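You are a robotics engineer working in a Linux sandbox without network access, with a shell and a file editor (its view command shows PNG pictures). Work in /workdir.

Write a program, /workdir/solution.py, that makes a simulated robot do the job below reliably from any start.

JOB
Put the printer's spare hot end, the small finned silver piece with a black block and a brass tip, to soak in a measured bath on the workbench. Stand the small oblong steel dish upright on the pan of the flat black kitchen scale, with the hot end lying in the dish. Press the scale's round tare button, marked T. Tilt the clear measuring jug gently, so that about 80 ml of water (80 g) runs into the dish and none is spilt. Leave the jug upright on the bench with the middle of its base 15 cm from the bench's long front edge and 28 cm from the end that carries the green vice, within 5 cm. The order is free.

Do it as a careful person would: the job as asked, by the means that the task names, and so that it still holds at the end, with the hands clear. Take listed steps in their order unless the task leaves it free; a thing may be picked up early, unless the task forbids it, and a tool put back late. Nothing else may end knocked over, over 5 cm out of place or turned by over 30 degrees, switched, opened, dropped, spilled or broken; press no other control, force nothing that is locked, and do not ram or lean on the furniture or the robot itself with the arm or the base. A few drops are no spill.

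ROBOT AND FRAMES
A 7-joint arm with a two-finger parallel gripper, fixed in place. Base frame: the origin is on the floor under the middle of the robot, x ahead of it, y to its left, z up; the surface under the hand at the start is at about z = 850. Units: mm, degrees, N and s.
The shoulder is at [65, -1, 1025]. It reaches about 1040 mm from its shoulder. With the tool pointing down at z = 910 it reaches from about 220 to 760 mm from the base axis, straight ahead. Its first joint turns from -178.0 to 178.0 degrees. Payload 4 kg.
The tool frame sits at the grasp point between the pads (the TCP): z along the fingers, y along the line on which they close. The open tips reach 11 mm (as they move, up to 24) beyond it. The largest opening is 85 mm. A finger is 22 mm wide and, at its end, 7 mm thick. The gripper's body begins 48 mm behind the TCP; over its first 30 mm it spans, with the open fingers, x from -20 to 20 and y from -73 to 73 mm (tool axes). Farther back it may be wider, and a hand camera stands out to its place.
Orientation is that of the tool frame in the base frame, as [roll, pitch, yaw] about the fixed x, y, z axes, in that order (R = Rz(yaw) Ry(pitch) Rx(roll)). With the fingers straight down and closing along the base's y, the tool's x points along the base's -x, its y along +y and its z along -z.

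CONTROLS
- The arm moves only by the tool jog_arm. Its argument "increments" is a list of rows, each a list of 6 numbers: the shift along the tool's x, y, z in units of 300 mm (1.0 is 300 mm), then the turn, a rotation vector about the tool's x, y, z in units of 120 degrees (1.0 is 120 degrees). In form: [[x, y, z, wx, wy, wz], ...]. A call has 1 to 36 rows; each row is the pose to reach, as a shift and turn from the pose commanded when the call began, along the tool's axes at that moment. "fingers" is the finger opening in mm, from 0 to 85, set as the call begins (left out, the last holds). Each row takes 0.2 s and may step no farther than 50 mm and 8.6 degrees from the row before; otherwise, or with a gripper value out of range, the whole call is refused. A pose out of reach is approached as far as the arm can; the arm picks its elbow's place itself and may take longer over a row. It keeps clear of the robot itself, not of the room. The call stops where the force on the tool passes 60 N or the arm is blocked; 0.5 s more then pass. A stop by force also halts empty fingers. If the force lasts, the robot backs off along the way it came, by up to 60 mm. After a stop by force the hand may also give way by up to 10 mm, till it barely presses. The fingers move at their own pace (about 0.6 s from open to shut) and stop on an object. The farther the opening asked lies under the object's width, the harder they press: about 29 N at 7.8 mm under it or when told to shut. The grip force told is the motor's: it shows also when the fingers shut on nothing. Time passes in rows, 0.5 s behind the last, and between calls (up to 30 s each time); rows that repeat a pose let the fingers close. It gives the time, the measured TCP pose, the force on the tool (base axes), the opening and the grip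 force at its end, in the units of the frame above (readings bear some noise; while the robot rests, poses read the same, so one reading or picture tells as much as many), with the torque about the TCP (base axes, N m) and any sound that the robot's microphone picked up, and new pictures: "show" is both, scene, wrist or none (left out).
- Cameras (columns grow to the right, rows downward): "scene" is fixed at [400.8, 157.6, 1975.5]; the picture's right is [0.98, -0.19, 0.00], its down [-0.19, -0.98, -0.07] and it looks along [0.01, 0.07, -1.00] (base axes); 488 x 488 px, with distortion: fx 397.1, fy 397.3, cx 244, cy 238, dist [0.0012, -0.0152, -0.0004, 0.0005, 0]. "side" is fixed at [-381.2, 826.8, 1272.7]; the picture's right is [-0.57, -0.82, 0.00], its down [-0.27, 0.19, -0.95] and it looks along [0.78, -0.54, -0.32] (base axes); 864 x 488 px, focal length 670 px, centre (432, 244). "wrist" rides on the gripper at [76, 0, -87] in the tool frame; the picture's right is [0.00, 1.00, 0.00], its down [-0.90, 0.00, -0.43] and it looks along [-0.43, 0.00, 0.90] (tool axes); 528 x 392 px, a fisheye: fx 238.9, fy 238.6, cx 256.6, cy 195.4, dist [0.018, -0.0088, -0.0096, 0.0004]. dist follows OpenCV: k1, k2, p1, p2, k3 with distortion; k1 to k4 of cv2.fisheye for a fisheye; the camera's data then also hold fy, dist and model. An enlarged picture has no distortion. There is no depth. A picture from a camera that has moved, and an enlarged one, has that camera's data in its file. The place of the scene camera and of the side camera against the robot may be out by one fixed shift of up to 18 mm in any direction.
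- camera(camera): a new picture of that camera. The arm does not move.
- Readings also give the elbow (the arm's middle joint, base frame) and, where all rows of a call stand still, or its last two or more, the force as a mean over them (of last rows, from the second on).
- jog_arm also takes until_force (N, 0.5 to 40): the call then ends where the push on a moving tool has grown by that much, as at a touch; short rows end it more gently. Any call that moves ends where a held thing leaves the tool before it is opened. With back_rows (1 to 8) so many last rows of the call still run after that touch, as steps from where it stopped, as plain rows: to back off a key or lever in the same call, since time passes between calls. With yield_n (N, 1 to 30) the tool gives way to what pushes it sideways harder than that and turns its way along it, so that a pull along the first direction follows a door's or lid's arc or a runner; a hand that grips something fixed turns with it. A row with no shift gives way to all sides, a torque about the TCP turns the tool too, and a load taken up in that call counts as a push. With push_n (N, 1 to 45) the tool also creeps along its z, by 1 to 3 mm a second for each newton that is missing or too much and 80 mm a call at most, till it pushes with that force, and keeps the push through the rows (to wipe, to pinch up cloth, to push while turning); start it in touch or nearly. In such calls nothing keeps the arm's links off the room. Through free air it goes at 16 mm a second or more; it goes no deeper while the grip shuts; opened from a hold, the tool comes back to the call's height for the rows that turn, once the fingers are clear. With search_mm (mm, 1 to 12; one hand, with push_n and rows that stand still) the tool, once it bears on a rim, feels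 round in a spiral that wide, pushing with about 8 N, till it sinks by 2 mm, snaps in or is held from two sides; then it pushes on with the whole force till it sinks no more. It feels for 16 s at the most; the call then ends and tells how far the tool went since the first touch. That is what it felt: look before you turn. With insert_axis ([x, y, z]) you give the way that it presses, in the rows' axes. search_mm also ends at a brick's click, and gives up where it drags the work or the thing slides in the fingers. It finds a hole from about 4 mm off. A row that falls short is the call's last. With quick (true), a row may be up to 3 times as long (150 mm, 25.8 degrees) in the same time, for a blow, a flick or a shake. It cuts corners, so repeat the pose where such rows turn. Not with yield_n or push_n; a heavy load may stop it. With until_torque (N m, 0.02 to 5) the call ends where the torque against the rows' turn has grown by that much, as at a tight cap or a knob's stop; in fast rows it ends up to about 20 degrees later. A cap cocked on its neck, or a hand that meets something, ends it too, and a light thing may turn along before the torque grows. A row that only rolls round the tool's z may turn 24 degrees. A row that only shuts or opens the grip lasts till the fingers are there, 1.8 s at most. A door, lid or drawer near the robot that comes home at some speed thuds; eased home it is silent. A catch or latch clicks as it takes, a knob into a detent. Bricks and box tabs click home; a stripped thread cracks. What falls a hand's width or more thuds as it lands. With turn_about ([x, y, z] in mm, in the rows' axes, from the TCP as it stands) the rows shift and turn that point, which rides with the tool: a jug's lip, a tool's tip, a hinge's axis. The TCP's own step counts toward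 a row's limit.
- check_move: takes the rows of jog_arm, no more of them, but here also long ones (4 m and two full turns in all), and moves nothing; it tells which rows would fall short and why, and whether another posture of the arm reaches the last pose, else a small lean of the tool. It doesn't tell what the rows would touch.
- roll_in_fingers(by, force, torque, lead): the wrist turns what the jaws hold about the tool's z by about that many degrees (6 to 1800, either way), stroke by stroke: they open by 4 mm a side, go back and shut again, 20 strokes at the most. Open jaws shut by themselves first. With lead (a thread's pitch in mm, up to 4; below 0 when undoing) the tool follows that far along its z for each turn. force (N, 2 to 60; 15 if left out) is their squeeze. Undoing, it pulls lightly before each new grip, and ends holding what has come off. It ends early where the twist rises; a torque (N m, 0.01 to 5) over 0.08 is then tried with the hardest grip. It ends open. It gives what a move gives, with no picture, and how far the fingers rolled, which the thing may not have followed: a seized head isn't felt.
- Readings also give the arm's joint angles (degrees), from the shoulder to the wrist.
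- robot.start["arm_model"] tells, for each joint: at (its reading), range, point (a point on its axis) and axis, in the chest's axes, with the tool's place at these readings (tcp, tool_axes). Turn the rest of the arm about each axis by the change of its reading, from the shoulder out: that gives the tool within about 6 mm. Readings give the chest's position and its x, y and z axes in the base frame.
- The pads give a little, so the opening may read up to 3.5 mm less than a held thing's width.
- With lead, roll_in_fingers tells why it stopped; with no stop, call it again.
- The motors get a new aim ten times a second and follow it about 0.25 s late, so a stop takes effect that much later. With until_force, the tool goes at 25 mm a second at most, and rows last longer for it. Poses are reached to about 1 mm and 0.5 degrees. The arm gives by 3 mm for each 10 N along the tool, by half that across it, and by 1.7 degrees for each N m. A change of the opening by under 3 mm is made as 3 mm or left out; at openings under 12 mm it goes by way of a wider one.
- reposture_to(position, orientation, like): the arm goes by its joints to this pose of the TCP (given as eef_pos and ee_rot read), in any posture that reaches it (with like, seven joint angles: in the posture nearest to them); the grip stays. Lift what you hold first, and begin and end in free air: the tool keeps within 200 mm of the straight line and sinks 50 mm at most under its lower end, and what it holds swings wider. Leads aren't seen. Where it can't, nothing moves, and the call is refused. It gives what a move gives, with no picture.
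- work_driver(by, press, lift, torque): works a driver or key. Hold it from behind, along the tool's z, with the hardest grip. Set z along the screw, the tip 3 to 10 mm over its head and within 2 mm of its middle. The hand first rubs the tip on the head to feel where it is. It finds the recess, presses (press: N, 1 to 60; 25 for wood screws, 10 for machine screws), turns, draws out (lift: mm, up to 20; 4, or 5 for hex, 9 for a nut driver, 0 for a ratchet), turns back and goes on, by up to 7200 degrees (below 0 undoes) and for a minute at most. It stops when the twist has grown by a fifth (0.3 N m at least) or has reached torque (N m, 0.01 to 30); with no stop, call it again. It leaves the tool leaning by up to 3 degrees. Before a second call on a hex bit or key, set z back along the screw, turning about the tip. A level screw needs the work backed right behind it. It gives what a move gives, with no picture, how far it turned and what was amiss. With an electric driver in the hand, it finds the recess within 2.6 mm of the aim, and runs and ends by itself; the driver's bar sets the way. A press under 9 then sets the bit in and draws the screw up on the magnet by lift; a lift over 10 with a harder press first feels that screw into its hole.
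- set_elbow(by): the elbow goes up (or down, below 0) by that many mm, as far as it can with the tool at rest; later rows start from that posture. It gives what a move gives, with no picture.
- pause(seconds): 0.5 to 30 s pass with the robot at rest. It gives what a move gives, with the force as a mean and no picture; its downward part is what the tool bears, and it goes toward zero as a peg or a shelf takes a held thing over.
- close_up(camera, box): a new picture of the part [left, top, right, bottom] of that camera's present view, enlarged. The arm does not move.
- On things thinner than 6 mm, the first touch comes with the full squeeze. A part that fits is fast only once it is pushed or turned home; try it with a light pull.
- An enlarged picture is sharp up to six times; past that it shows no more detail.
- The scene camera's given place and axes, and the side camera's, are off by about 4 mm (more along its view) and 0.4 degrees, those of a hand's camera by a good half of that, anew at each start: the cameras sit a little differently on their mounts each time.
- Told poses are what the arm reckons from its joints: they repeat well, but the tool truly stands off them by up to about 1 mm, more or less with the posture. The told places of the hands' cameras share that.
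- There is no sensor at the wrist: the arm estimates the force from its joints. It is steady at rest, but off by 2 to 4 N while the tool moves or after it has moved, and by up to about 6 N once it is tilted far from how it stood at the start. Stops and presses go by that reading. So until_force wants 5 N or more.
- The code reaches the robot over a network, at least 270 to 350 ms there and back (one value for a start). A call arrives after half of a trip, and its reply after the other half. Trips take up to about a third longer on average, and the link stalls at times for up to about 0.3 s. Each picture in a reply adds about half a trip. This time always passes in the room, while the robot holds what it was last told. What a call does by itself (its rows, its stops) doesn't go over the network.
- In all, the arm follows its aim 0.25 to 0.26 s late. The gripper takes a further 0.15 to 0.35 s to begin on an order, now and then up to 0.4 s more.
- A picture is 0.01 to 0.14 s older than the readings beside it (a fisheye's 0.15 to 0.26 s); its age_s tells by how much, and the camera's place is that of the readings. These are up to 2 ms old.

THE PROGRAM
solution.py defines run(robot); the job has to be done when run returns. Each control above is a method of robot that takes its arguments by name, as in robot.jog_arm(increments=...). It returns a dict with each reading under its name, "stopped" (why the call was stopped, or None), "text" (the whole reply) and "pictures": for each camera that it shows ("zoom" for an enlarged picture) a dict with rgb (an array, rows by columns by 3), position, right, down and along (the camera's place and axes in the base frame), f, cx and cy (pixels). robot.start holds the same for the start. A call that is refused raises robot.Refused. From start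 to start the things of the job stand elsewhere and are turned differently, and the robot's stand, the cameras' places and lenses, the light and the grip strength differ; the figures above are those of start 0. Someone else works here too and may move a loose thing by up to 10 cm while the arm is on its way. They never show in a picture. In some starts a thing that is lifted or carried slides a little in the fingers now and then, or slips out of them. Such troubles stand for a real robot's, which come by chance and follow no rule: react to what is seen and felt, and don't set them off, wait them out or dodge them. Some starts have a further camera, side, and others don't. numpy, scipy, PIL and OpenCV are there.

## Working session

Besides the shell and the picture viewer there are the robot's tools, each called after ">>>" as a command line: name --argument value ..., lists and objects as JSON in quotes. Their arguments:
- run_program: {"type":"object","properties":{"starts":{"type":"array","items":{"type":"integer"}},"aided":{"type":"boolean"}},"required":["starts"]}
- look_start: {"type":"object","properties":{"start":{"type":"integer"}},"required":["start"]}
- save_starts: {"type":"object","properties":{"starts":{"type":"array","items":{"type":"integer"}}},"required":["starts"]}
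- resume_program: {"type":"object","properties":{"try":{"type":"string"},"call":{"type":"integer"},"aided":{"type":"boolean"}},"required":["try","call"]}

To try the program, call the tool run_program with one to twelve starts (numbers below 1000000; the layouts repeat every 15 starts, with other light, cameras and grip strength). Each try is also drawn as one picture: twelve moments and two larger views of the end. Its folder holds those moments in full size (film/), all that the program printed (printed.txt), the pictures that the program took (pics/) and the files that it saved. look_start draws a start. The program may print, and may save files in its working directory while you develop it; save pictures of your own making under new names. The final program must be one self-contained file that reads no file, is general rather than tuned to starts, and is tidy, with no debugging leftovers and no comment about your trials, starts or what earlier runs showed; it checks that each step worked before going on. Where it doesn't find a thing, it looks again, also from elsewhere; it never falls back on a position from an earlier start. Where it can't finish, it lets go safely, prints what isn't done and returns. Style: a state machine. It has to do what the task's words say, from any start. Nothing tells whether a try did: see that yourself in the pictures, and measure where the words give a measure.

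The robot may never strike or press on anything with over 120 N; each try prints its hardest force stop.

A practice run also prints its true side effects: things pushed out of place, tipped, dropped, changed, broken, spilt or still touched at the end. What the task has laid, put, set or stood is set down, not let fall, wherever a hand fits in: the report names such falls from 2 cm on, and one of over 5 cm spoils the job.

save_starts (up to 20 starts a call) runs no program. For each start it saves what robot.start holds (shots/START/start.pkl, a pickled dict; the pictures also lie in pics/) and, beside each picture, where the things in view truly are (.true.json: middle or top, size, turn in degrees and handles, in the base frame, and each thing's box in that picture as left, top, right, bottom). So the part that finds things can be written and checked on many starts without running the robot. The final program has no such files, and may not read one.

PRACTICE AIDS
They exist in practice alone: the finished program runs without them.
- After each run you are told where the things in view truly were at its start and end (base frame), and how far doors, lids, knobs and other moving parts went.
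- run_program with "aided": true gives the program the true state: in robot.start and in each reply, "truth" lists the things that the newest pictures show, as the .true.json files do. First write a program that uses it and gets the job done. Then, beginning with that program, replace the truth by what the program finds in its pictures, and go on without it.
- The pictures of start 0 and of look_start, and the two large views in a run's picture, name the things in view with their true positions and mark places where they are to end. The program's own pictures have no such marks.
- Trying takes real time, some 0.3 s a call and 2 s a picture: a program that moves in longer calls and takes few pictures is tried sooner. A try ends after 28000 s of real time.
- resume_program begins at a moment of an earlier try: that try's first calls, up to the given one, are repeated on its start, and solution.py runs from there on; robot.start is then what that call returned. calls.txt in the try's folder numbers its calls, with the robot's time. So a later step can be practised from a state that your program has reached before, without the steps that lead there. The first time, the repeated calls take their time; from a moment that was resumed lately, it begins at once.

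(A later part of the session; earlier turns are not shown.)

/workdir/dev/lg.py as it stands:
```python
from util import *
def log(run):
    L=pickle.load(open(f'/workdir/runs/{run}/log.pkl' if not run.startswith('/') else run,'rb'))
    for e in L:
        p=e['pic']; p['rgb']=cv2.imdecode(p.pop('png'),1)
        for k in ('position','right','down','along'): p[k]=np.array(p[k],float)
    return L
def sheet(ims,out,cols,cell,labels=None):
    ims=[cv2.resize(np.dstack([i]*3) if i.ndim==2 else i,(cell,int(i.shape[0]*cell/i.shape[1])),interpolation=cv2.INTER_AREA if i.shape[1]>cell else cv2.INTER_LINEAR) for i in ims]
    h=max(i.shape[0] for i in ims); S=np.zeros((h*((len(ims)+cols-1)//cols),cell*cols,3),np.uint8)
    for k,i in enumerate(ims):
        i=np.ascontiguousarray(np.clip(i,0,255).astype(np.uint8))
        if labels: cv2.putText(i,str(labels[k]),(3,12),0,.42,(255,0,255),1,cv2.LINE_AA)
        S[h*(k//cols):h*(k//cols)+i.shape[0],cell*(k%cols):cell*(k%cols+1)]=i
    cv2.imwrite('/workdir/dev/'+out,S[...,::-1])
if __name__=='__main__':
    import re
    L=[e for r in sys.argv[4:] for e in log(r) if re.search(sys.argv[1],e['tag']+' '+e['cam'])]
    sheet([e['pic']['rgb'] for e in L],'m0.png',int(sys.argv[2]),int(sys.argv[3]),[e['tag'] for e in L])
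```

```bash
cd /workdir; ls; ls dev; wc -l dev/*.py; cat dev/p_geo.py dev/p_arm.py
```

```text
dev
pics
runs
shots
solution.py
start0
base.py
e1.py
e10.py
e11.py
e12.py
e13.py
e14.py
e15.py
e2.py
e3.py
e4.py
e5.py
e6.py
e7.py
e8.py
e9.py
e_head.py
e_head2.py
glyphs.txt
j1.py
j2.py
k1.py
kin.py
lg.py
ls_truth.py
m0.png
m1.png
mk_glyphs.py
mont.py
p_arm.py
p_geo.py
p_ocr.py
p_see.py
s1.py
s2.py
s3.py
s4.py
s5.py
s6.py
s7.py
t_coarse.py
t_lay.py
t_mask.py
t_ocr.py
t_ocr2.py
util.py
   58 dev/base.py
   24 dev/e1.py
   23 dev/e10.py
   47 dev/e11.py
  101 dev/e12.py
   29 dev/e13.py
  107 dev/e14.py
  119 dev/e15.py
    8 dev/e2.py
   28 dev/e3.py
   33 dev/e4.py
   40 dev/e5.py
   24 dev/e6.py
   36 dev/e7.py
   22 dev/e8.py
   38 dev/e9.py
   42 dev/e_head.py
   46 dev/e_head2.py
   12 dev/j1.py
   15 dev/j2.py
   25 dev/k1.py
   24 dev/kin.py
   19 dev/lg.py
   12 dev/ls_truth.py
   21 dev/mk_glyphs.py
   10 dev/mont.py
  109 dev/p_arm.py
   76 dev/p_geo.py
   64 dev/p_ocr.py
  191 dev/p_see.py
    8 dev/s1.py
   35 dev/s2.py
   16 dev/s3.py
   10 dev/s4.py
   22 dev/s5.py
   23 dev/s6.py
   18 dev/s7.py
   25 dev/t_coarse.py
    7 dev/t_lay.py
   24 dev/t_mask.py
   10 dev/t_ocr.py
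   10 dev/t_ocr2.py
   17 dev/util.py
 1628 total
import numpy as np
import cv2
from scipy import ndimage
from scipy.optimize import least_squares, minimize
from scipy.spatial.transform import Rotation

# Lengths are in mm and angles in degrees. A thing's pose is (origin, axes).
BENCH_Z = 850.0
UP = np.array([0.0, 0.0, 1.0])
SHOULDER = np.array([65.0, 0.0, 1025.0])
REACH = 732.0                                # of the wrist, from the shoulder
TIP = 24.0                                   # fingertips beyond the TCP
CAMERA_AT = np.array([76.0, 0.0, -87.0])     # wrist camera, tool frame
CAMERA_LEAN = 25.6


class Trouble(Exception):
    """A step did not work; the text says what was seen or felt."""


# ---------------------------------------------------------------- geometry

def unit(v):
    return np.asarray(v, float) / np.linalg.norm(v)


def flat(v):
    return np.array([v[0], v[1], 0.0])


def at_height(p, z):
    return np.array([p[0], p[1], z])


def turn(axis, degrees):
    return Rotation.from_rotvec(unit(axis) * np.radians(degrees)).as_matrix()


def turn_vector(R):
    return np.degrees(Rotation.from_matrix(R).as_rotvec())


def by_vector(degrees):
    return Rotation.from_rotvec(np.radians(degrees)).as_matrix()


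def bearing(v):
    return np.degrees(np.arctan2(v[1], v[0]))


def wrap(degrees):
    return (degrees + 180) % 360 - 180


def tool_axes(z, x):
    z = unit(z)
    x = unit(x - z * (x @ z))
    return np.column_stack([x, np.cross(z, x), z])


def project(pic, points):
    """Pixel places of base-frame points in a picture."""
    d = np.asarray(points, float) - pic["position"]
    x, y, z = d @ pic["right"], d @ pic["down"], d @ pic["along"]
    k = pic.get("dist")
    if pic.get("model") == "fisheye":
        r = np.hypot(x, y) + 1e-9
        t = np.minimum(np.arctan2(r, z), 1.4)
        s = t * np.polyval([k[3], k[2], k[1], k[0], 1], t * t) / r
        a, b = x * s, y * s
    else:
        a, b = x / np.maximum(z, 1), y / np.maximum(z, 1)
        if k is not None:
            s = np.polyval([k[4], k[1], k[0], 1], np.minimum(a * a + b * b, 1.5))
            a, b = a * s, b * s
    return np.stack([pic["cx"] + pic["f"] * a, pic["cy"] + pic.get("fy", pic["f"]) * b], -1)


# --------------------------------------------------------------------- arm

def wrist_of(p, R):
    return p - 310 * R[:, 2]


def wrist_twist(p, R):
    """How far the camera side of the hand is turned from facing outward."""
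    return wrap(bearing(np.cross(UP, R[:, 1])) - bearing(wrist_of(p, R) - SHOULDER))


def spare_reach(p, R):
    return REACH - np.linalg.norm(wrist_of(p, R) - SHOULDER)


def within_reach(p, R, spare=14):
    """The place p, drawn in level towards the robot as far as the arm needs."""
    d = wrist_of(p, R) - SHOULDER
    excess = np.hypot(d[0], d[1]) - np.sqrt(max((REACH - spare) ** 2 - d[2] ** 2, 0))
    return p - unit(flat(d)) * max(excess, 0)


def view_pose(camera, target, top):
    """The tool pose that puts the wrist camera at 'camera', aimed at 'target'."""
    R = tool_axes(target - camera, top) @ turn([0, 1, 0], CAMERA_LEAN)
    return within_reach(camera - R @ CAMERA_AT, R), R


class Arm:
    """Moves the tool through poses given in the base frame."""

    def __init__(self, robot):
        self.robot = robot
        self.note(robot.start)

    def note(self, reply):
        self.reply = reply
        self.p = np.array(reply["eef_pos"], float)
        self.R = Rotation.from_euler("xyz", reply["ee_rot"], degrees=True).as_matrix()
        self.gap = reply["finger_gap"]
        self.joints = reply["joint angles"]
        self.stopped = reply.get("stopped")

    def follow(self, poses, start=None, **options):
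        """Runs through the poses; False if the arm was stopped on the way."""
        for i in range(0, len(poses), 36):
            p0, R0 = start or (self.p, self.R)
            rows = [np.r_[R0.T @ (p - p0) / 300, turn_vector(R0.T @ R) / 120].tolist()
                    for p, R in poses[i:i + 36]]
            self.note(self.robot.jog_arm(increments=rows, **options))
            start = poses[i:i + 36][-1]
            if self.stopped or np.linalg.norm(start[0] - self.p) > 12:
                return False
        return True

    def path(self, p, R, step, spin):
        """An eased line that keeps the wrist off the base axis and the last joint off its stop."""
        first, last = (flat(wrist_of(*pose) - SHOULDER) for pose in ((self.p, self.R), (p, R)))
        twist = self.joints[6] + wrap(wrist_twist(self.p, self.R) - self.joints[6])
        yaw = wrap(bearing(last) - bearing(first)) + wrist_twist(p, R) - twist
        rest = turn_vector(self.R.T @ turn(UP, -yaw) @ R)
        need = max(np.linalg.norm(p - self.p) / step, (abs(yaw) + np.linalg.norm(rest)) / spin)
        t = np.linspace(0, 1, int(1.5 * need) + 2)[1:]
        poses = []
        for s in t * t * (3 - 2 * t):
            here, axes = self.p + (p - self.p) * s, turn(UP, yaw * s) @ self.R @ by_vector(rest * s)
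            out = flat(wrist_of(here, axes) - SHOULDER)
            least = min(400, np.linalg.norm(first) * (1 - s) + np.linalg.norm(last) * s)
            here = here + unit(out) * max(0, least - np.linalg.norm(out))
            poses.append((here if s == 1 else within_reach(here, axes, 0), axes))
        longest = np.linalg.norm(np.diff([self.p] + [q for q, _ in poses], axis=0), axis=1).max()
        return poses if longest < 49 else self.path(p, R, step * 0.8, spin * 0.8)

    def move(self, p, R=None, step=45, spin=8, **options):
        """A free move, which has to arrive."""
        if not self.follow(self.path(p, self.R if R is None else R, step, spin), **options):
            raise Trouble("the hand did not get where it was sent (%s)" % (self.stopped or "out of reach"))

    def feel(self, p, force=7, step=2.5):
        """A slow straight move that ends at a touch; True if it touched."""
        n = int(np.linalg.norm(p - self.p) / step) + 1
        poses = [(self.p + (p - self.p) * s, self.R) for s in np.arange(1, n + 1) / n]
        return not self.follow(poses, until_force=force)

    def fingers(self, opening):
        self.note(self.robot.jog_arm(increments=[[0] * 6] * 5, fingers=opening))

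    def travel(self, p, R, over, **options):
        """Goes to a pose by way of the height 'over'."""
        if self.p[2] < over - 5:
            self.move(within_reach(at_height(self.p, over), self.R))
        self.move(within_reach(at_height(p, max(over, p[2])), R), R, **options)
        if abs(self.joints[2]) > 25:
            self.note(self.robot.set_elbow(by=300))
        if np.linalg.norm(self.p - p) > 3:
            self.move(p, R)

    def unfold(self, p, R):
        """Goes to a pose in free air and takes up the plain elbow-up posture there."""
        like = [bearing(wrist_of(p, R) - SHOULDER), 15, 0, 75, 0, 70, wrist_twist(p, R)]
        try:
            self.note(self.robot.reposture_to(
                position=p.tolist(), like=[float(q) for q in like],
                orientation=Rotation.from_matrix(R).as_euler("xyz", degrees=True).tolist()))
        except self.robot.Refused:
            print("REFUSED")
            self.move(p, R)
```

```bash
cd /workdir; cat dev/p_see.py dev/t_coarse.py
```

```text
# ---------------------------------------------------------------- pictures

def ramp(x, zero, one):
    return np.clip((x - zero) / (one - zero), 0, 1)


def tint_of(rgb):
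    """Red and blue against green, which does not change with the exposure."""
    rgb = cv2.GaussianBlur(rgb.astype(np.float32), (0, 0), 0.8) + 8
    return np.log(rgb[..., ::2] / rgb[..., 1:2])


def wood_tint(rgb):
    """The commonest warm tint among a picture's brighter pixels."""
    tint = tint_of(rgb)[rgb[..., 1] > np.percentile(rgb[..., 1], 45)]
    counts, reds, blues = np.histogram2d(*tint.T, bins=60, range=[[-0.3, 0.9], [-1.0, 0.2]])
    counts *= ramp(reds[:-1, None] - blues[None, :-1], -0.1, 0.3)
    i, j = np.unravel_index(ndimage.gaussian_filter(counts, 2).argmax(), counts.shape)
    return np.median(tint[np.hypot(*(tint - [reds[i] + 0.01, blues[j] + 0.01]).T) < 0.07], axis=0)


def hand_mask(pic, p, R, gap):
    """1 where a wrist picture shows the room, 0 where it shows the hand or nothing."""
    mask = np.ones(pic["rgb"].shape[:2], np.uint8)
    if pic.get("model") == "fisheye":
        rows, cols = np.indices(mask.shape)
        mask[np.hypot(cols - pic["cx"], rows - pic["cy"]) > 1.06 * pic["f"]] = 0
    g = gap / 2
    parts = [[(12, g, 23), (12, g + 10, 23), (12, g, -15), (12, g + 10, -15)],
             [(14, g + 3, 8), (14, g + 15, 8), (14, g + 2, -45), (14, g + 19, -45)],
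             [(18, g + 3, -30), (18, g + 28, -24), (18, 68, -68), (18, 68, -95), (18, 0, -95)],
             [(30, 0, -56), (30, 45, -56), (30, 45, -85), (30, 0, -85)]]
    share = np.linspace(0, 1, 5)[:, None, None, None]
    for part in parts:
        for side in (1, -1):
            corners = np.array([(x * s, y * side, z) for x, y, z in part for s in (1, -1)])
            points = (corners[:, None] * share + corners * (1 - share)).reshape(-1, 3)
            pixels = np.clip(project(pic, p + points @ R.T), -3000, 3000)
            cv2.fillConvexPoly(mask, cv2.convexHull(pixels.astype(np.int32)), 0)
    return mask


def plane_pixels(pic, pose, half_x, half_y, scale):
    origin, axes = pose
    xs = (np.arange(int(2 * half_x * scale)) + 0.5) / scale - half_x
    ys = half_y - (np.arange(int(2 * half_y * scale)) + 0.5) / scale
    return project(pic, origin + xs[None, :, None] * axes[:, 0] + ys[:, None, None] * axes[:, 1]).astype(np.float32)


class View:
    """A picture, and for each pixel how much it looks like wood, steel, ink and so on."""

    def __init__(self, pic, tint, seen=None):
        self.pic = pic
        rgb = pic["rgb"].astype(np.float32)
        self.seen = np.ones(rgb.shape[:2], np.float32) if seen is None else seen.astype(np.float32)
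        shade = rgb.mean(axis=2)
        light = shade / np.percentile(shade[self.seen > 0], 80)
        colour = tint_of(rgb) - np.float32(tint) + np.float32([0.11, -0.2])     # zero is grey
        warmth, stray = colour @ np.float32([0.48, -0.88]), colour @ np.float32([0.88, 0.48])
        plain = ramp(np.abs(stray), 0.12, 0.06)
        grey = plain * ramp(warmth, 0.2, 0.12) * ramp(warmth, -0.2, -0.1)
        self.layers = {
            "shade": np.log(light + 0.15),
            "wood": plain * ramp(warmth, 0.12, 0.19) * ramp(warmth, 0.6, 0.45) * ramp(light, 0.35, 0.5),
            "grey": grey,
            "not grey": 1 - grey,
            "murky": plain * ramp(warmth, 0.23, 0.18) * ramp(warmth, 0.02, 0.08) * ramp(light, 0.35, 0.5),
            "dark": ramp(light, 0.55, 0.35),
            "light": ramp(light, 0.4, 0.8),
            "red": ramp(stray, 0.06, 0.3),
            "green": ramp(-stray, 0.2, 0.3),
        }

    def layer_on_plane(self, name, pixels):
        return cv2.remap(self.seen if name == "seen" else self.layers[name], pixels, None, cv2.INTER_LINEAR)

    def maps(self, centre, half, step, names, contrast):
        """Layers laid onto a level square, 'step' mm to the cell; edges as twice their angle."""
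        pic = self.pic
        fine = int(np.ceil(step * np.clip(pic["f"] / (pic["position"][2] - centre[2]), 0.7, 2.5)))
        size = 2 * half + 1
        xs = ((np.arange(size * fine) + 0.5) / fine - size / 2) * step
        grid = centre + xs[:, None, None] * np.eye(3)[0] + xs[None, :, None] * np.eye(3)[1]
        pixels = project(pic, grid).astype(np.float32)
        seen = cv2.erode(self.layer_on_plane("seen", pixels), np.ones((5, 5)))
        out = {name: self.layer_on_plane(name, pixels) for name in names if name != "edge"}
        if "edge" in names:
            gx, gy = np.gradient(cv2.GaussianBlur(self.layer_on_plane("shade", pixels), (0, 0), 0.7))
            power = gx * gx + gy * gy + contrast ** 2
            out["cos"], out["sin"] = (gx * gx - gy * gy) / power, 2 * gx * gy / power
        out["seen"] = 1.0
        return {name: cv2.resize(cv2.GaussianBlur(layer * seen, (0, 0), 0.5 * fine + 0.5), (size, size),
                                 interpolation=cv2.INTER_AREA) for name, layer in out.items()}


# ------------------------------------------------------------------ shapes
# A shape is a list of marks: (layer, weight, height, points). Points are x, y and, on an
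# edge, the direction across it.

def outline(points):
    points = np.asarray(points, float)
    along = np.roll(points, -1, axis=0) - np.roll(points, 1, axis=0)
    return np.column_stack([points, np.arctan2(-along[:, 0], along[:, 1])])


def oblong(length, width, radius, count=48):
    """The outline of a rectangle with round corners."""
    angles = np.radians(np.arange(0.5, 360))
    rays = np.column_stack([np.cos(angles), np.sin(angles)])
    dense = np.sign(rays) * [length / 2 - radius, width / 2 - radius] + radius * rays
    dense = np.vstack([dense, dense[:1]])
    way = np.r_[0, np.cumsum(np.linalg.norm(np.diff(dense, axis=0), axis=1))]
    at = np.linspace(0, way[-1], 8 * count, endpoint=False)
    return outline(np.column_stack([np.interp(at, way, dense[:, k]) for k in (0, 1)]))[::8]


def circle(radius, count=36):
    return oblong(2 * radius, 2 * radius, radius, count)


def patch(xs, ys, across=0):
    return np.array([(x, y, np.radians(across)) for x in xs for y in ys], float)


def rim_radius(angle):
    """The jug's rim, at an angle from the handle."""
    return 59 + 14 * np.exp(-(wrap(angle - 180) / 22) ** 2)


def jug_rim():
    angles = np.arange(0.0, 360, 5)
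    return outline(rim_radius(angles)[:, None] * np.column_stack([np.cos(np.radians(angles)), np.sin(np.radians(angles))]))


def sides(weight, z, points):
    """An oblong's outline as four marks, so that each side has to be there."""
    side = np.round(points[:, 2] / (np.pi / 2)) % 4
    return [("edge", weight / 4, z, points[side == k]) for k in range(4)]


DISH_FLOOR = patch(range(-45, 46, 15), (-20, 0, 20))
DISH = sides(3, 28, oblong(113, 58, 8)) + [("grey", 2, 28, DISH_FLOOR), ("light", 0.4, 28, DISH_FLOOR)]
PAN = patch(range(-70, 71, 35), range(-60, 91, 30))
FINS = patch(range(-28, -4, 3), (-7, 0, 7))
BLOCK = patch((8, 14, 20), (-4, 0, 4))
WATER = np.vstack([circle(46, 14), circle(25, 7)])
SHAPES = {
    "scale": sides(2, 17, oblong(168, 218, 20)) + [
        ("dark", 0.5, 17, PAN), ("grey", 1, 17, PAN), ("light", 0.3, 17, patch(range(-26, 27, 13), (-94, -78))),
        ("not grey", 1, 17, oblong(195, 245, 30, 24))],
    "dish": DISH + [("not grey", 1.5, 14, oblong(140, 85, 20, 24))],
    "hot end": [("edge", 1.5, 21, FINS), ("grey", 1, 21, FINS), ("light", 0.3, 21, FINS),
                ("dark", 1, 16, BLOCK), ("grey", 1, 16, BLOCK),
                ("not grey", 2, 11, oblong(78, 42, 12, 20) - [3, 0, 0])],
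    "water": [("edge", 1, 75, circle(54)), ("murky", 2, 75, WATER), ("not grey", 1, 75, circle(70, 24))],
    "jug": [("edge", 1, 144, jug_rim())],
}
CONTRAST = {"scale": 0.04, "dish": 0.05, "hot end": 0.06, "water": 0.015, "jug": 0.008}


def match(view, name, centre, reach, step, yaws, count=1):
    """The best places for a shape standing within 'reach' of 'centre': (score, share seen, place, yaw)."""
    marks, n = SHAPES[name], int(reach / step)
    margin = int(max(np.hypot(*points[:, :2].T).max() for *_, points in marks) / step) + 2
    maps = {z: view.maps(centre + z * UP, n + margin, step, {m[0] for m in marks if m[2] == z}, CONTRAST[name])
            for z in {m[2] for m in marks}}

    def cells(points, yaw):
        return margin + np.round(points[:, :2] @ turn(UP, yaw)[:2, :2].T / step).astype(int)

    scores = np.zeros((len(yaws), 2 * n + 1, 2 * n + 1), np.float32)
    for score, yaw in zip(scores, yaws):
        for layer, weight, z, points in marks:
            total = np.zeros_like(score)
            for (i, j), angle in zip(cells(points, yaw), 2 * (points[:, 2] + np.radians(yaw))):
                parts = {"cos": np.cos(angle), "sin": np.sin(angle)} if layer == "edge" else {layer: 1}
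                for part, share in parts.items():
                    total += float(share) * maps[z][part][i:i + 2 * n + 1, j:j + 2 * n + 1]
            score += weight * np.log(np.maximum(total / len(points), 0) + 0.05)
    best, found = np.exp(scores.max(axis=0) / sum(m[1] for m in marks)), []
    for _ in range(count):
        i, j = np.unravel_index(best.argmax(), best.shape)
        yaw = yaws[scores[:, i, j].argmax()]
        seen = np.mean([maps[z]["seen"][tuple((cells(points, yaw) + [i, j]).T)].mean() for *_, z, points in marks])
        found.append((float(best[i, j]), seen, centre + step * np.array([i - n, j - n, 0]), yaw))
        rows, cols = np.indices(best.shape)
        best[np.hypot(rows - i, cols - j) * step < 45] = 0
    return found
from lg import log,load,sheet
import sys,time,glob,os,pickle
exec(open('p_geo.py').read()); exec(open('p_see.py').read())
np.set_printoptions(precision=2,suppress=True)
TN={'scale':'kitchen scale','dish':'steel dish','hot end':'spare hot end','water':'measuring jug','jug':'measuring jug'}
def true_pose(name,t):
    c=np.array(t['centre'],float)
    if name in('water','jug'): c=c-13.5*turn(UP,t['yaw'])[:,0]
    return at_height(c,t['foot_top_z'][0]),t['yaw']
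def view_of(e,tint): return View(e['pic'],tint,hand_mask(e['pic'],e['p'],e['R'],e['gap']) if e['cam'] in('wrist','zoom') else None)
def tint_run(L): return wood_tint([e for e in L if e['tag'].startswith('look')][0]['pic']['rgb'])
COARSE={'scale':(5,np.arange(0,360,6)),'dish':(3,np.arange(0,180,6)),'hot end':(2,np.arange(0,360,12)),'water':(4,[0])}
if __name__=='__main__':
  for r in ['014_start3','016_start5']+[f'018_start{s}' for s in (0,1,2,4,7,8,12,14)]:
    L=log(r); tint=tint_run(L); T={}
    E=[e for e in L if e['tag'].startswith('lookz')]
    for e in E: T.update(e['truth'])
    for name in sys.argv[1:]:
        t0=time.time(); P,yaw=true_pose(name,T[TN[name]]); good=[];bad=[]
        for e in E:
            v=view_of(e,tint); c=at_height(e['pic']['position'],850)
            for s,seen,p,y in match(v,name,c,330,*COARSE[name],count=3):
                d=np.linalg.norm(p-P)
                (good if d<25 else bad).append((round(s,2),round(d),round(wrap(y-yaw)),np.round(p[:2]).tolist()))
        print(r,name,'good',[g[:3] for g in sorted(good)[::-1]],'bad',[(b[0],b[3]) for b in sorted(bad)[::-1][:2]],'%.1fs'%(time.time()-t0))
```

```bash
cd /workdir; cat dev/e15.py; cat dev/p_ocr.py; cat dev/lg.py dev/util.py
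```

```text
import pickle
OUT=open('out.txt','w')
def print(*a): OUT.write(' '.join(map(str,a))+'\n'); OUT.flush()
np.set_printoptions(precision=2, suppress=True, linewidth=160)
U=np.array([1,-1,0])/2**.5; V=np.array([1,1,0])/2**.5
LOG=[]; T={}
def rec(a,tag,rep):
    tr={t['name']:t for t in rep.get('truth',[])}
    for k,p in rep['pictures'].items():
        for n in ('position','right','down','along'): p[n]=np.array(p[n],float)
        q=dict(p); q['png']=cv2.imencode('.png',q.pop('rgb'))[1]
        LOG.append(dict(tag=tag,cam=k,pic=q,truth=tr,p=a.p,R=a.R,gap=a.gap))
    for n,t in tr.items():
        if n in T and 'centre' in t and np.linalg.norm(np.array(t['centre'])-T[n]['centre'])>6 and t['centre'][2]-T[n]['centre'][2]<3 and n not in ('small bolt',) and not tag.startswith(('held','tilt','over','left')): print('MOVED',tag,n,T[n]['centre'],T[n]['yaw'],t['centre'],t['yaw'])
    T.update(tr); return p
def snap(a,tag,cam='wrist'): return rec(a,tag,a.robot.camera(camera=cam))
def zoomon(a,pic,P,r,tag,cam='wrist'):
    half=max(33,pic['f']*r/np.linalg.norm(P-pic['position'])); c=project(pic,P); h,w=pic['rgb'].shape[:2]
    half=min(half,h/2-1); x=int(np.clip(c[0]-half,0,w-2*half-1)); y=int(np.clip(c[1]-half,0,h-2*half-1))
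    return rec(a,tag,a.robot.close_up(camera=cam,box=[x,y,x+int(2*half),y+int(2*half)]))
def say(a,tag):
    l=a.reply; print(tag,'t',l['time'],'p',l['eef_pos'],'F',l['force'],'M',l['moment'],'gap',l['finger_gap'],l['finger_force'],'q',np.round(l['joint angles']),l['stopped'])
def tr(n): t=T[n]; print('    ',n,t['centre'],t['yaw'],t['tilt']); return t
def near(a,n,r,hgt):
    P=np.array(T[n]['centre']); out=unit(flat(P-SHOULDER))
    C=at_height(P-out*60,850+hgt); a.travel(*view_pose(C,P-out*(20+r*.7),out),1070,fingers=0)
    pic=snap(a,'near '+n); P=np.array(T[n]['centre']); zoomon(a,pic,P,r,'nearz '+n); return tr(n)
def jug_truth(t):
    c=np.array(t['centre']); h=np.array(t['handles'][0])
    best=None
    for s in (-5,5):
        def res(x):
            Q=turn(UP,x[2])@turn([0,1,0],x[1])@turn([1,0,0],x[0]); ext=np.abs(Q[2])@t['size']/2
            return np.r_[c+Q@[80,0,8]-h,np.degrees(np.arccos(min(1,Q[2,2])))-t['tilt'],x[2]-t['yaw'],2*ext-np.diff(t['foot_top_z'])]
        r=least_squares(res,[s,-t['tilt']*.9,t['yaw']])
        if best is None or r.cost<best.cost: best=r
    x=best.x; Q=turn(UP,x[2])@turn([0,1,0],x[1])@turn([1,0,0],x[0]); return c+Q@[-13.5,0,-72.5],Q,x
def rim_grasp(az=115,lean=32,depth=14,tap=.08):
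    n=turn(UP,-az)@[1,0,0]; tg=np.cross(UP,n); up=UP*np.cos(tap)+n*np.sin(tap); l=np.radians(lean)
    return n*(56-depth*.06)+UP*(145-depth),tool_axes(-up*np.cos(l)-tg*np.sin(l),tg)
def clear_of_jug(p,R):
    t=T['measuring jug']; e=turn(UP,t['yaw'])@[1,0,0]; ax=np.array(t['centre'])-13.5*e
    S=np.array([[0,35,-25,18],[0,-35,-25,18],[0,50,-60,22],[0,-50,-60,22],[0,0,-100,42],[0,0,-150,45],[81,0,-100,26],[55,20,-150,28],[55,-20,-150,28],[-35,0,-100,25]])
    P=p+S[:,:3]@R.T; d=(P-ax)*[1,1,0]; s=np.clip(d@e,-62,88)
    side=np.minimum(np.linalg.norm(d,axis=1)-60,np.linalg.norm(d-s[:,None]*e,axis=1)-14)
    return (np.hypot(np.maximum(side,0),np.maximum(P[:,2]-995,0))-S[:,3]).min()

def main(robot):
    a=Arm(robot); rec(a,'start',robot.start)
    wb=np.array(T['workbench'].get('top',T['workbench'].get('centre'))); lane=wb@V-110
    out=turn(UP,-20)@V; C=at_height(SHOULDER+540*out,1260); p,R=view_pose(C,C-57*out-410*UP,out); a.unfold(p,R); a.fingers(0); snap(a,'look')
    sc=wb-323*U+76*V; spot=at_height(sc+28*V,868)
    def ok(g,R,up=55): return spare_reach(g+up*UP,R)>0 and abs(wrist_twist(g,R))<150
    def held(n,tag):
        snap(a,'held '+n); t=T[n]; rel=a.R.T@(np.array(t['centre'])-a.p); print('   ',tag,n,'t',a.reply['time'],'z',round(a.p[2]),'rel',rel,'tilt',t['tilt'],'yaw',t['yaw'],'gap',a.gap)
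    def carry(n,g,R,g2,R2,high):
        a.move(g+20*UP,step=15); held(n,'20'); a.move(g+high*UP,step=15); held(n,'up')
        z=a.p[2]; w1=a.p+V*min(0,lane-a.p@V); w2=at_height(g2+V*(lane-g2@V),z)
        a.move(w1); held(n,'w1'); a.move(w2,R2); held(n,'w2'); a.move(at_height(g2,g2[2]+36)); held(n,'over')
    for tries in range(3):
      try:
        snap(a,'pre'); d=T['steel dish']; e=turn(UP,d['yaw'])@[1,0,0]; c=[]
        for s in (1,-1):
          for w in (1,-1):
            for lean in (0,-12,12,-22,22):
              for f in (1,-1):
                R=tool_axes(-UP,s*e)@turn([0,1,0],lean); g=at_height(np.array(d['centre'])+29*w*R[:,1],859+abs(lean)*.12)-TIP*R[:,2]
                R2=tool_axes(-UP,f*U)@turn([0,1,0],lean); g2=spot+29*w*R2[:,1]+(9+abs(lean)*.12)*UP-TIP*R2[:,2]
                if ok(g,R) and ok(g2,R2,40): c.append((min(25,clear_of_jug(g,R))-abs(wrist_twist(g,R))/20-abs(wrist_twist(g2,R2))/40-abs(lean)/3,w,lean,f,g,R,g2,R2))
        _,w,lean,f,g,R,g2,R2=max(c,key=lambda x:x[0])
        a.travel(g+55*UP,R,1060,fingers=26); snap(a,'pre dish')
        if T['steel dish']['centre']!=d['centre']: continue
        a.move(g+25*UP); a.feel(g,step=5); a.fingers(0); say(a,'dish')
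        carry('steel dish',g,R,g2,R2,48); a.move(g2+8*UP); a.feel(g2-6*UP,6); say(a,'set'); a.fingers(20); a.move(a.p+38*UP); break
      except Trouble as e: say(a,'TROUBLE'); snap(a,'lost'); tr('steel dish'); a.move(within_reach(a.p+100*UP,a.R))
    for tries in range(3):
      try:
        h=near(a,'spare hot end',55,260); e=turn(UP,h['yaw'])@[1,0,0]; c=[]
        for s in (1,-1):
          for roll in (0,-6,6,-11,11):
           for lean in (0,-12,12,-22,22):
            for f in (1,-1):
              R=tool_axes(-UP,s*e)@turn([1,0,0],roll)@turn([0,1,0],lean); g=at_height(np.array(h['centre'])-16*e,859+abs(lean)*.08)-TIP*R[:,2]
              R2=tool_axes(-UP,f*U)@turn([0,1,0],lean); g2=spot+(-18-16*s*f)*U+(4+9+abs(lean)*.08)*UP-TIP*R2[:,2]
              if ok(g,R) and ok(g2,R2,42): c.append((min(10,clear_of_jug(g,R))-abs(wrist_twist(g,R))/40-abs(wrist_twist(g2,R2))/40-abs(roll)/3-abs(lean)/4,s,roll,lean,f,g,R,g2,R2))
        _,s,roll,lean,f,g,R,g2,R2=max(c,key=lambda x:x[0]); print('hot clear',clear_of_jug(g,R),s,roll,lean,f,wrist_twist(g,R))
        a.travel(g+55*UP,R,1060,fingers=38); snap(a,'pre hot')
        if T['spare hot end']['centre']!=h['centre']: continue
        a.move(g+25*UP); a.feel(g,step=5); a.fingers(0); say(a,'hot')
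        carry('spare hot end',g,R,g2,R2,48); a.move(g2+26*UP); a.feel(g2-6*UP,6); say(a,'lay'); print(g2); a.fingers(a.gap+5); a.move(a.p+20*UP,step=10); snap(a,'left hot'); tr('steel dish'); tr('spare hot end'); a.move(a.p+20*UP); break
      except Trouble as e: say(a,'TROUBLE'); snap(a,'lost'); tr('spare hot end'); a.move(within_reach(a.p+100*UP,a.R))
    for tries in range(3):
      try:
        t=near(a,'measuring jug',115,400); o,Q,_=jug_truth(t); h,G=rim_grasp(depth=22); g,R=o+Q@h,Q@G
        a.travel(within_reach(g+60*UP,R),R,1080,fingers=30); pic=snap(a,'pre jug')
        if T['measuring jug']['centre']!=t['centre']: continue
        a.move(g+50*UP); a.feel(g,step=5); a.fingers(0); say(a,'jug')
        def inhand(tag):
            snap(a,tag); o,Q,x=jug_truth(T['measuring jug']); J=a.R.T@Q; b=a.R.T@(o-a.p)
            print('    ',tag,'t',a.reply['time'],'z',round(a.p[2]),'turn(tool)',turn_vector(J@G),'grasp off',G@(b+J@h),'gap',a.gap,'F',a.reply['force']); return b,J
        b,J=inhand('grip jug'); a.move(g+15*UP,step=8); inhand('held jug'); a.move(g+30*UP,step=8); inhand('held jug'); R=turn(UP,-45)@J.T
        w1=a.p+V*min(0,lane-50-a.p@V); a.move(w1,R,step=25); inhand('held jug')
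        def pose(th):
            Q=turn(V,-th)@turn(UP,-45); c,s=np.cos(np.radians(th)),np.sin(np.radians(th))
            L=spot-5*U; L[2]=880+143*c-22*s+np.interp(th,[20,35],[30,0]); R=Q@J.T
            return L-R@(b+J@[-74,0,143]),R
        p,R=pose(0); w2=at_height(p+V*(lane-50-p@V),a.p[2]); a.move((w1+w2)/2,step=25); inhand('held jug'); a.move(w2,step=25); inhand('held jug')
        a.move(at_height(w2,p[2]),step=15); inhand('held jug'); a.move(p,R,step=25); b,J=inhand('held jug')
        for k in (0,12): a.follow([pose(t) for t in np.arange(k+1,k+12.1,1.)]); inhand('tilt jug')
        for k in range(6): a.follow([pose(24+x) for x in (1,2,3,2,1,0,-1,-2,-3,-2,-1,0)]); inhand('tilt jug')
        a.follow([pose(t) for t in np.arange(22,-1,-2.)]); a.move(at_height(w2,p[2]),step=25)
        goal=wb+430*U-140*V; b,J=inhand('held jug'); R=turn(UP,-45)@J.T; g=at_height(goal,850)-R@b
        a.move(g+30*UP,R,step=28); b,J=inhand('held jug'); R=turn(UP,-45)@J.T; g=at_height(goal,850)-R@b
        a.move(g+12*UP,R,step=15); a.feel(g-10*UP,6,2); say(a,'down'); a.fingers(30); a.move(a.p+60*UP,step=15); snap(a,'left jug'); tr('measuring jug'); break
      except Trouble as e: say(a,'TROUBLE'); snap(a,'lost'); tr('measuring jug'); a.fingers(30); a.move(within_reach(a.p+80*UP,a.R))
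def run(robot):
    try: main(robot)
    except Trouble as e: print(e)
    finally: pickle.dump(LOG,open('log.pkl','wb'))


# ------------------------------------------------------------- the display

def plane_view(pic, pose, half_x, half_y, scale, image=None):
    """The picture laid onto the x-y plane of a pose, 'scale' pixels to the mm, y upward."""
    origin, axes = pose
    xs = (np.arange(int(2 * half_x * scale)) + 0.5) / scale - half_x
    ys = half_y - (np.arange(int(2 * half_y * scale)) + 0.5) / scale
    px = project(pic, origin + xs[None, :, None] * axes[:, 0] + ys[:, None, None] * axes[:, 1])
    return cv2.remap(pic["rgb"] if image is None else image, px.astype(np.float32), None, cv2.INTER_LINEAR)


# The display's letters, 12 x 15 mm: one hexadecimal number for each row of dots.
LETTERS = {
    "0": "0f0 3f8 39c 70e 70e 70e 70e 70e 70e 70e 70e 30c 39c 1f8 0f0",
    "1": "070 1f0 3f0 370 070 070 070 070 070 070 070 070 070 3fe 3fe",
    "2": "1f8 3fc 79c 70e 00e 01c 01c 038 0f0 1e0 3c0 780 7fc 7fe 7fe",
    "3": "1f0 3fc 79e 70e 00e 01c 078 0f8 03c 00e 00e 70e 79e 3fc 0f0",
    "4": "03c 03c 07c 0fc 0dc 19c 39c 31c 61c 61c fff 7fe 01c 01c 018",
    "5": "3fc 3fe 380 300 700 778 7fc 79e 00e 00e 00e 70e 79e 3fc 0f0",
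    "6": "0f8 1fc 39c 700 700 730 7fc 7be 70e 70e 70e 70e 3dc 1fc 0f0",
    "7": "7fe 7fe 7fe 00c 01c 018 038 070 070 0e0 0e0 0e0 0c0 1c0 1c0",
    "8": "1f8 3fc 79e 70e 70e 30c 1f8 1f8 38e 70e 70e 70e 70e 3fc 0f8",
    "9": "1f0 3fc 79c 70e 70e 70e 70e 79e 3fe 0ce 00e 30c 79c 3f8 1f0",
    "g": "3e6 39e 70e 70e 70e 70e 70e 70e 71e 3fe 1ee 00e 30e 39c 1f8",
}


def letter_image(rows):
    dots = np.float32([[int(bit) for bit in format(int(row, 16), "012b")] for row in rows.split()])
    return cv2.GaussianBlur(np.kron(np.pad(1 - dots, 1, constant_values=1), np.ones((2, 2), np.float32)), (0, 0), 1.3)


LETTER_IMAGES = {letter: letter_image(rows) for letter, rows in LETTERS.items()}


def read_display(pic, pose, slack=10):
    """The grams shown by the display near this pose and its true middle, or None if unreadable."""
    half_x, half_y = 42 + slack, 16 + slack
    view = plane_view(pic, pose, half_x, half_y, 4)[..., 1].astype(np.float32)
    grey = cv2.GaussianBlur(cv2.resize(view, None, fx=0.5, fy=0.5, interpolation=cv2.INTER_AREA), (0, 0), 0.7)
    grey[::2] += 1      # a perfectly even patch would match anything
    match = {letter: cv2.matchTemplate(grey, image, cv2.TM_CCOEFF_NORMED) for letter, image in LETTER_IMAGES.items()}
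    _, best, _, (col, row) = cv2.minMaxLoc(match["g"][10:-2, 64:])
    if best < 0.72:
        return None
    col, row = col + 64, row + 10
    ink, paper = np.percentile(grey[row:row + 34, col:col + 28], [5, 95])
    digits, left, top = "", col - 36, row - 8
    while len(digits) < 3:
        if left < 3:
            return None
        darkest, brightest = np.percentile(grey[top + 5:top + 30, left + 14:left + 23], [3, 97])
        if digits and brightest - darkest < 0.3 * (paper - ink) and darkest > (ink + paper) / 2:
            break
        near = np.array([match[d][top - 2:top + 3, left - 3:left + 4] for d in "0123456789"])
        second, first = np.sort(near.max(axis=(1, 2)))[-2:]
        if first < 0.75 or first - second < 0.025:
            return None
        digit, _, shift = np.unravel_index(near.argmax(), near.shape)
        digits, left = str(digit) + digits, left + shift - 3 - 23
    x, y = (col + 14) / 2 - half_x - 1.5 - 5.9 * len(digits), half_y - (row + 17) / 2 + 1.9
    return int(digits), pose[0] + pose[1] @ [x, y, 0]
from util import *
def log(run):
    L=pickle.load(open(f'/workdir/runs/{run}/log.pkl' if not run.startswith('/') else run,'rb'))
    for e in L:
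        p=e['pic']; p['rgb']=cv2.imdecode(p.pop('png'),1)
        for k in ('position','right','down','along'): p[k]=np.array(p[k],float)
    return L
def sheet(ims,out,cols,cell,labels=None):
    ims=[cv2.resize(np.dstack([i]*3) if i.ndim==2 else i,(cell,int(i.shape[0]*cell/i.shape[1])),interpolation=cv2.INTER_AREA if i.shape[1]>cell else cv2.INTER_LINEAR) for i in ims]
    h=max(i.shape[0] for i in ims); S=np.zeros((h*((len(ims)+cols-1)//cols),cell*cols,3),np.uint8)
    for k,i in enumerate(ims):
        i=np.ascontiguousarray(np.clip(i,0,255).astype(np.uint8))
        if labels: cv2.putText(i,str(labels[k]),(3,12),0,.42,(255,0,255),1,cv2.LINE_AA)
        S[h*(k//cols):h*(k//cols)+i.shape[0],cell*(k%cols):cell*(k%cols+1)]=i
    cv2.imwrite('/workdir/dev/'+out,S[...,::-1])
if __name__=='__main__':
    import re
    L=[e for r in sys.argv[4:] for e in log(r) if re.search(sys.argv[1],e['tag']+' '+e['cam'])]
    sheet([e['pic']['rgb'] for e in L],'m0.png',int(sys.argv[2]),int(sys.argv[3]),[e['tag'] for e in L])
import json,glob,pickle,sys
sys.path.insert(0,'/workdir/dev')
from base import *
from PIL import Image
def load(f):
    p=json.load(open(f[:-4]+'.json')); p={k:(np.array(v) if isinstance(v,list) else v) for k,v in p.items()}
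    p['rgb']=np.array(Image.open(f).convert('RGB')); return p
def things(s):
    th={}
    for f in glob.glob(f'/workdir/shots/{s}/pics/*.true.json'):
        for t in json.load(open(f))['things']: th[t['name']]=t
    return th
def rays(pic,px):
    px=np.asarray(px,float); a=(px[...,0]-pic['cx'])/pic['f']; b=(px[...,1]-pic['cy'])/pic.get('fy',pic['f'])
    return a[...,None]*pic['right']+b[...,None]*pic['down']+pic['along']
def hit(pic,px,n,c):
    d=rays(pic,px); t=(c-pic['position']@n)/(d@n); return pic['position']+d*t[...,None]
```

```bash
cd /workdir; cat dev/e13.py; sed -n 1,107p dev/e14.py | grep -n -i "tare\|button\|look" | head -30; cd dev; python lg.py 'look' 6 300 018_start0 018_start7 018_start12; ls ../runs
```

```text
def main(robot):
    a=Arm(robot); w=snap(a,'w'); mount={k:a.R.T@(w[k]-(a.p if k=='position' else 0)) for k in ('position','right','down','along')}
    def cam(): return dict(w,**{k:a.R@v+(a.p if k=='position' else 0) for k,v in mount.items()})
    sc=np.array([193,664,868.]); spot=sc+28*V; dpose=(sc-86*V,turn(UP,-45))
    h,G=rim_grasp(); J=G.T@by_vector([0,1,0]); b=-G.T@h
    def pose(th,extra=0):
        Q=turn(V,-th)@turn(UP,-45); c,s=np.cos(np.radians(th)),np.sin(np.radians(th))
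        L=spot-5*U; L[2]=880+143*c-22*s+np.interp(th,[20,35],[30,0])+extra; R=Q@J.T
        return L-R@(b+J@[-74,0,143]),R
    def read():
        z=zoomon(a,cam(),dpose[0],50,'disp'); r=read_display(z,dpose); return r and r[0]
    th=30; a.move(*pose(th)); m=0; q=0; t0=a.reply['time']; step=1.5
    while th<60:
        a.follow([pose(th+step*k/2) for k in (1,2)],start=pose(th)); th+=step
        t=a.reply['time']; r=read()
        if r is None: print('unread',th); step=0; continue
        q=(r-m)/(t-t0); m,t0=r,t
        print('th %.2f t %.1f m %d q %.1f'%(th,t,m,q),T['measuring jug']['tilt'])
        if m+q*2.1+.7>=79.5: break
        step=1.5 if m<2 else np.clip((87-m-4*q)/22*.5,-1,.9)
    a.follow([pose(th-k) for k in (1.5,4,6.5,8,9,9.5)],start=pose(th)); th-=9.5
    for i in range(2): robot.pause(seconds=1); print(read())
    say(a,'end'); snap(a,'w'); 
    a.follow([pose(x) for x in np.linspace(th,0,20)]); a.move(a.p-60*V+60*U); snap(a,'w')
    s=snap(a,'s','scene'); zoomon(a,s,spot,170,'sz','scene')
def run(robot):
    try: main(robot)
    finally: pickle.dump(LOG,open('log.pkl','wb'))
50:    looks=[32,-12,-50]
51:    if a.p@U>46: looks=looks[::-1]
52:    for i,az in enumerate(looks):
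56:        say(a,'look'); snap(a,'look%d'%i)
57:        rec(a,'lookz%d'%i,robot.close_up(camera='wrist',box=[110,0,404,294]))
87:    snap(a,'tared')
002_start4
003_start15
003_start2
003_start5
003_start6
003_start8
003_start9
004_start5
005_start5
006_start10
007_start10
008_start10
009_start11
010_start5
011_start5
012_start11
013_start11
014_start0
014_start3
015_start5
016_start5
017_start5
018_start0
018_start1
018_start12
018_start14
018_start2
018_start4
018_start7
018_start8
019_start0
019_start11
019_start12
019_start2
019_start21
019_start22
019_start24
019_start25
019_start28
019_start33
019_start4
019_start8
```

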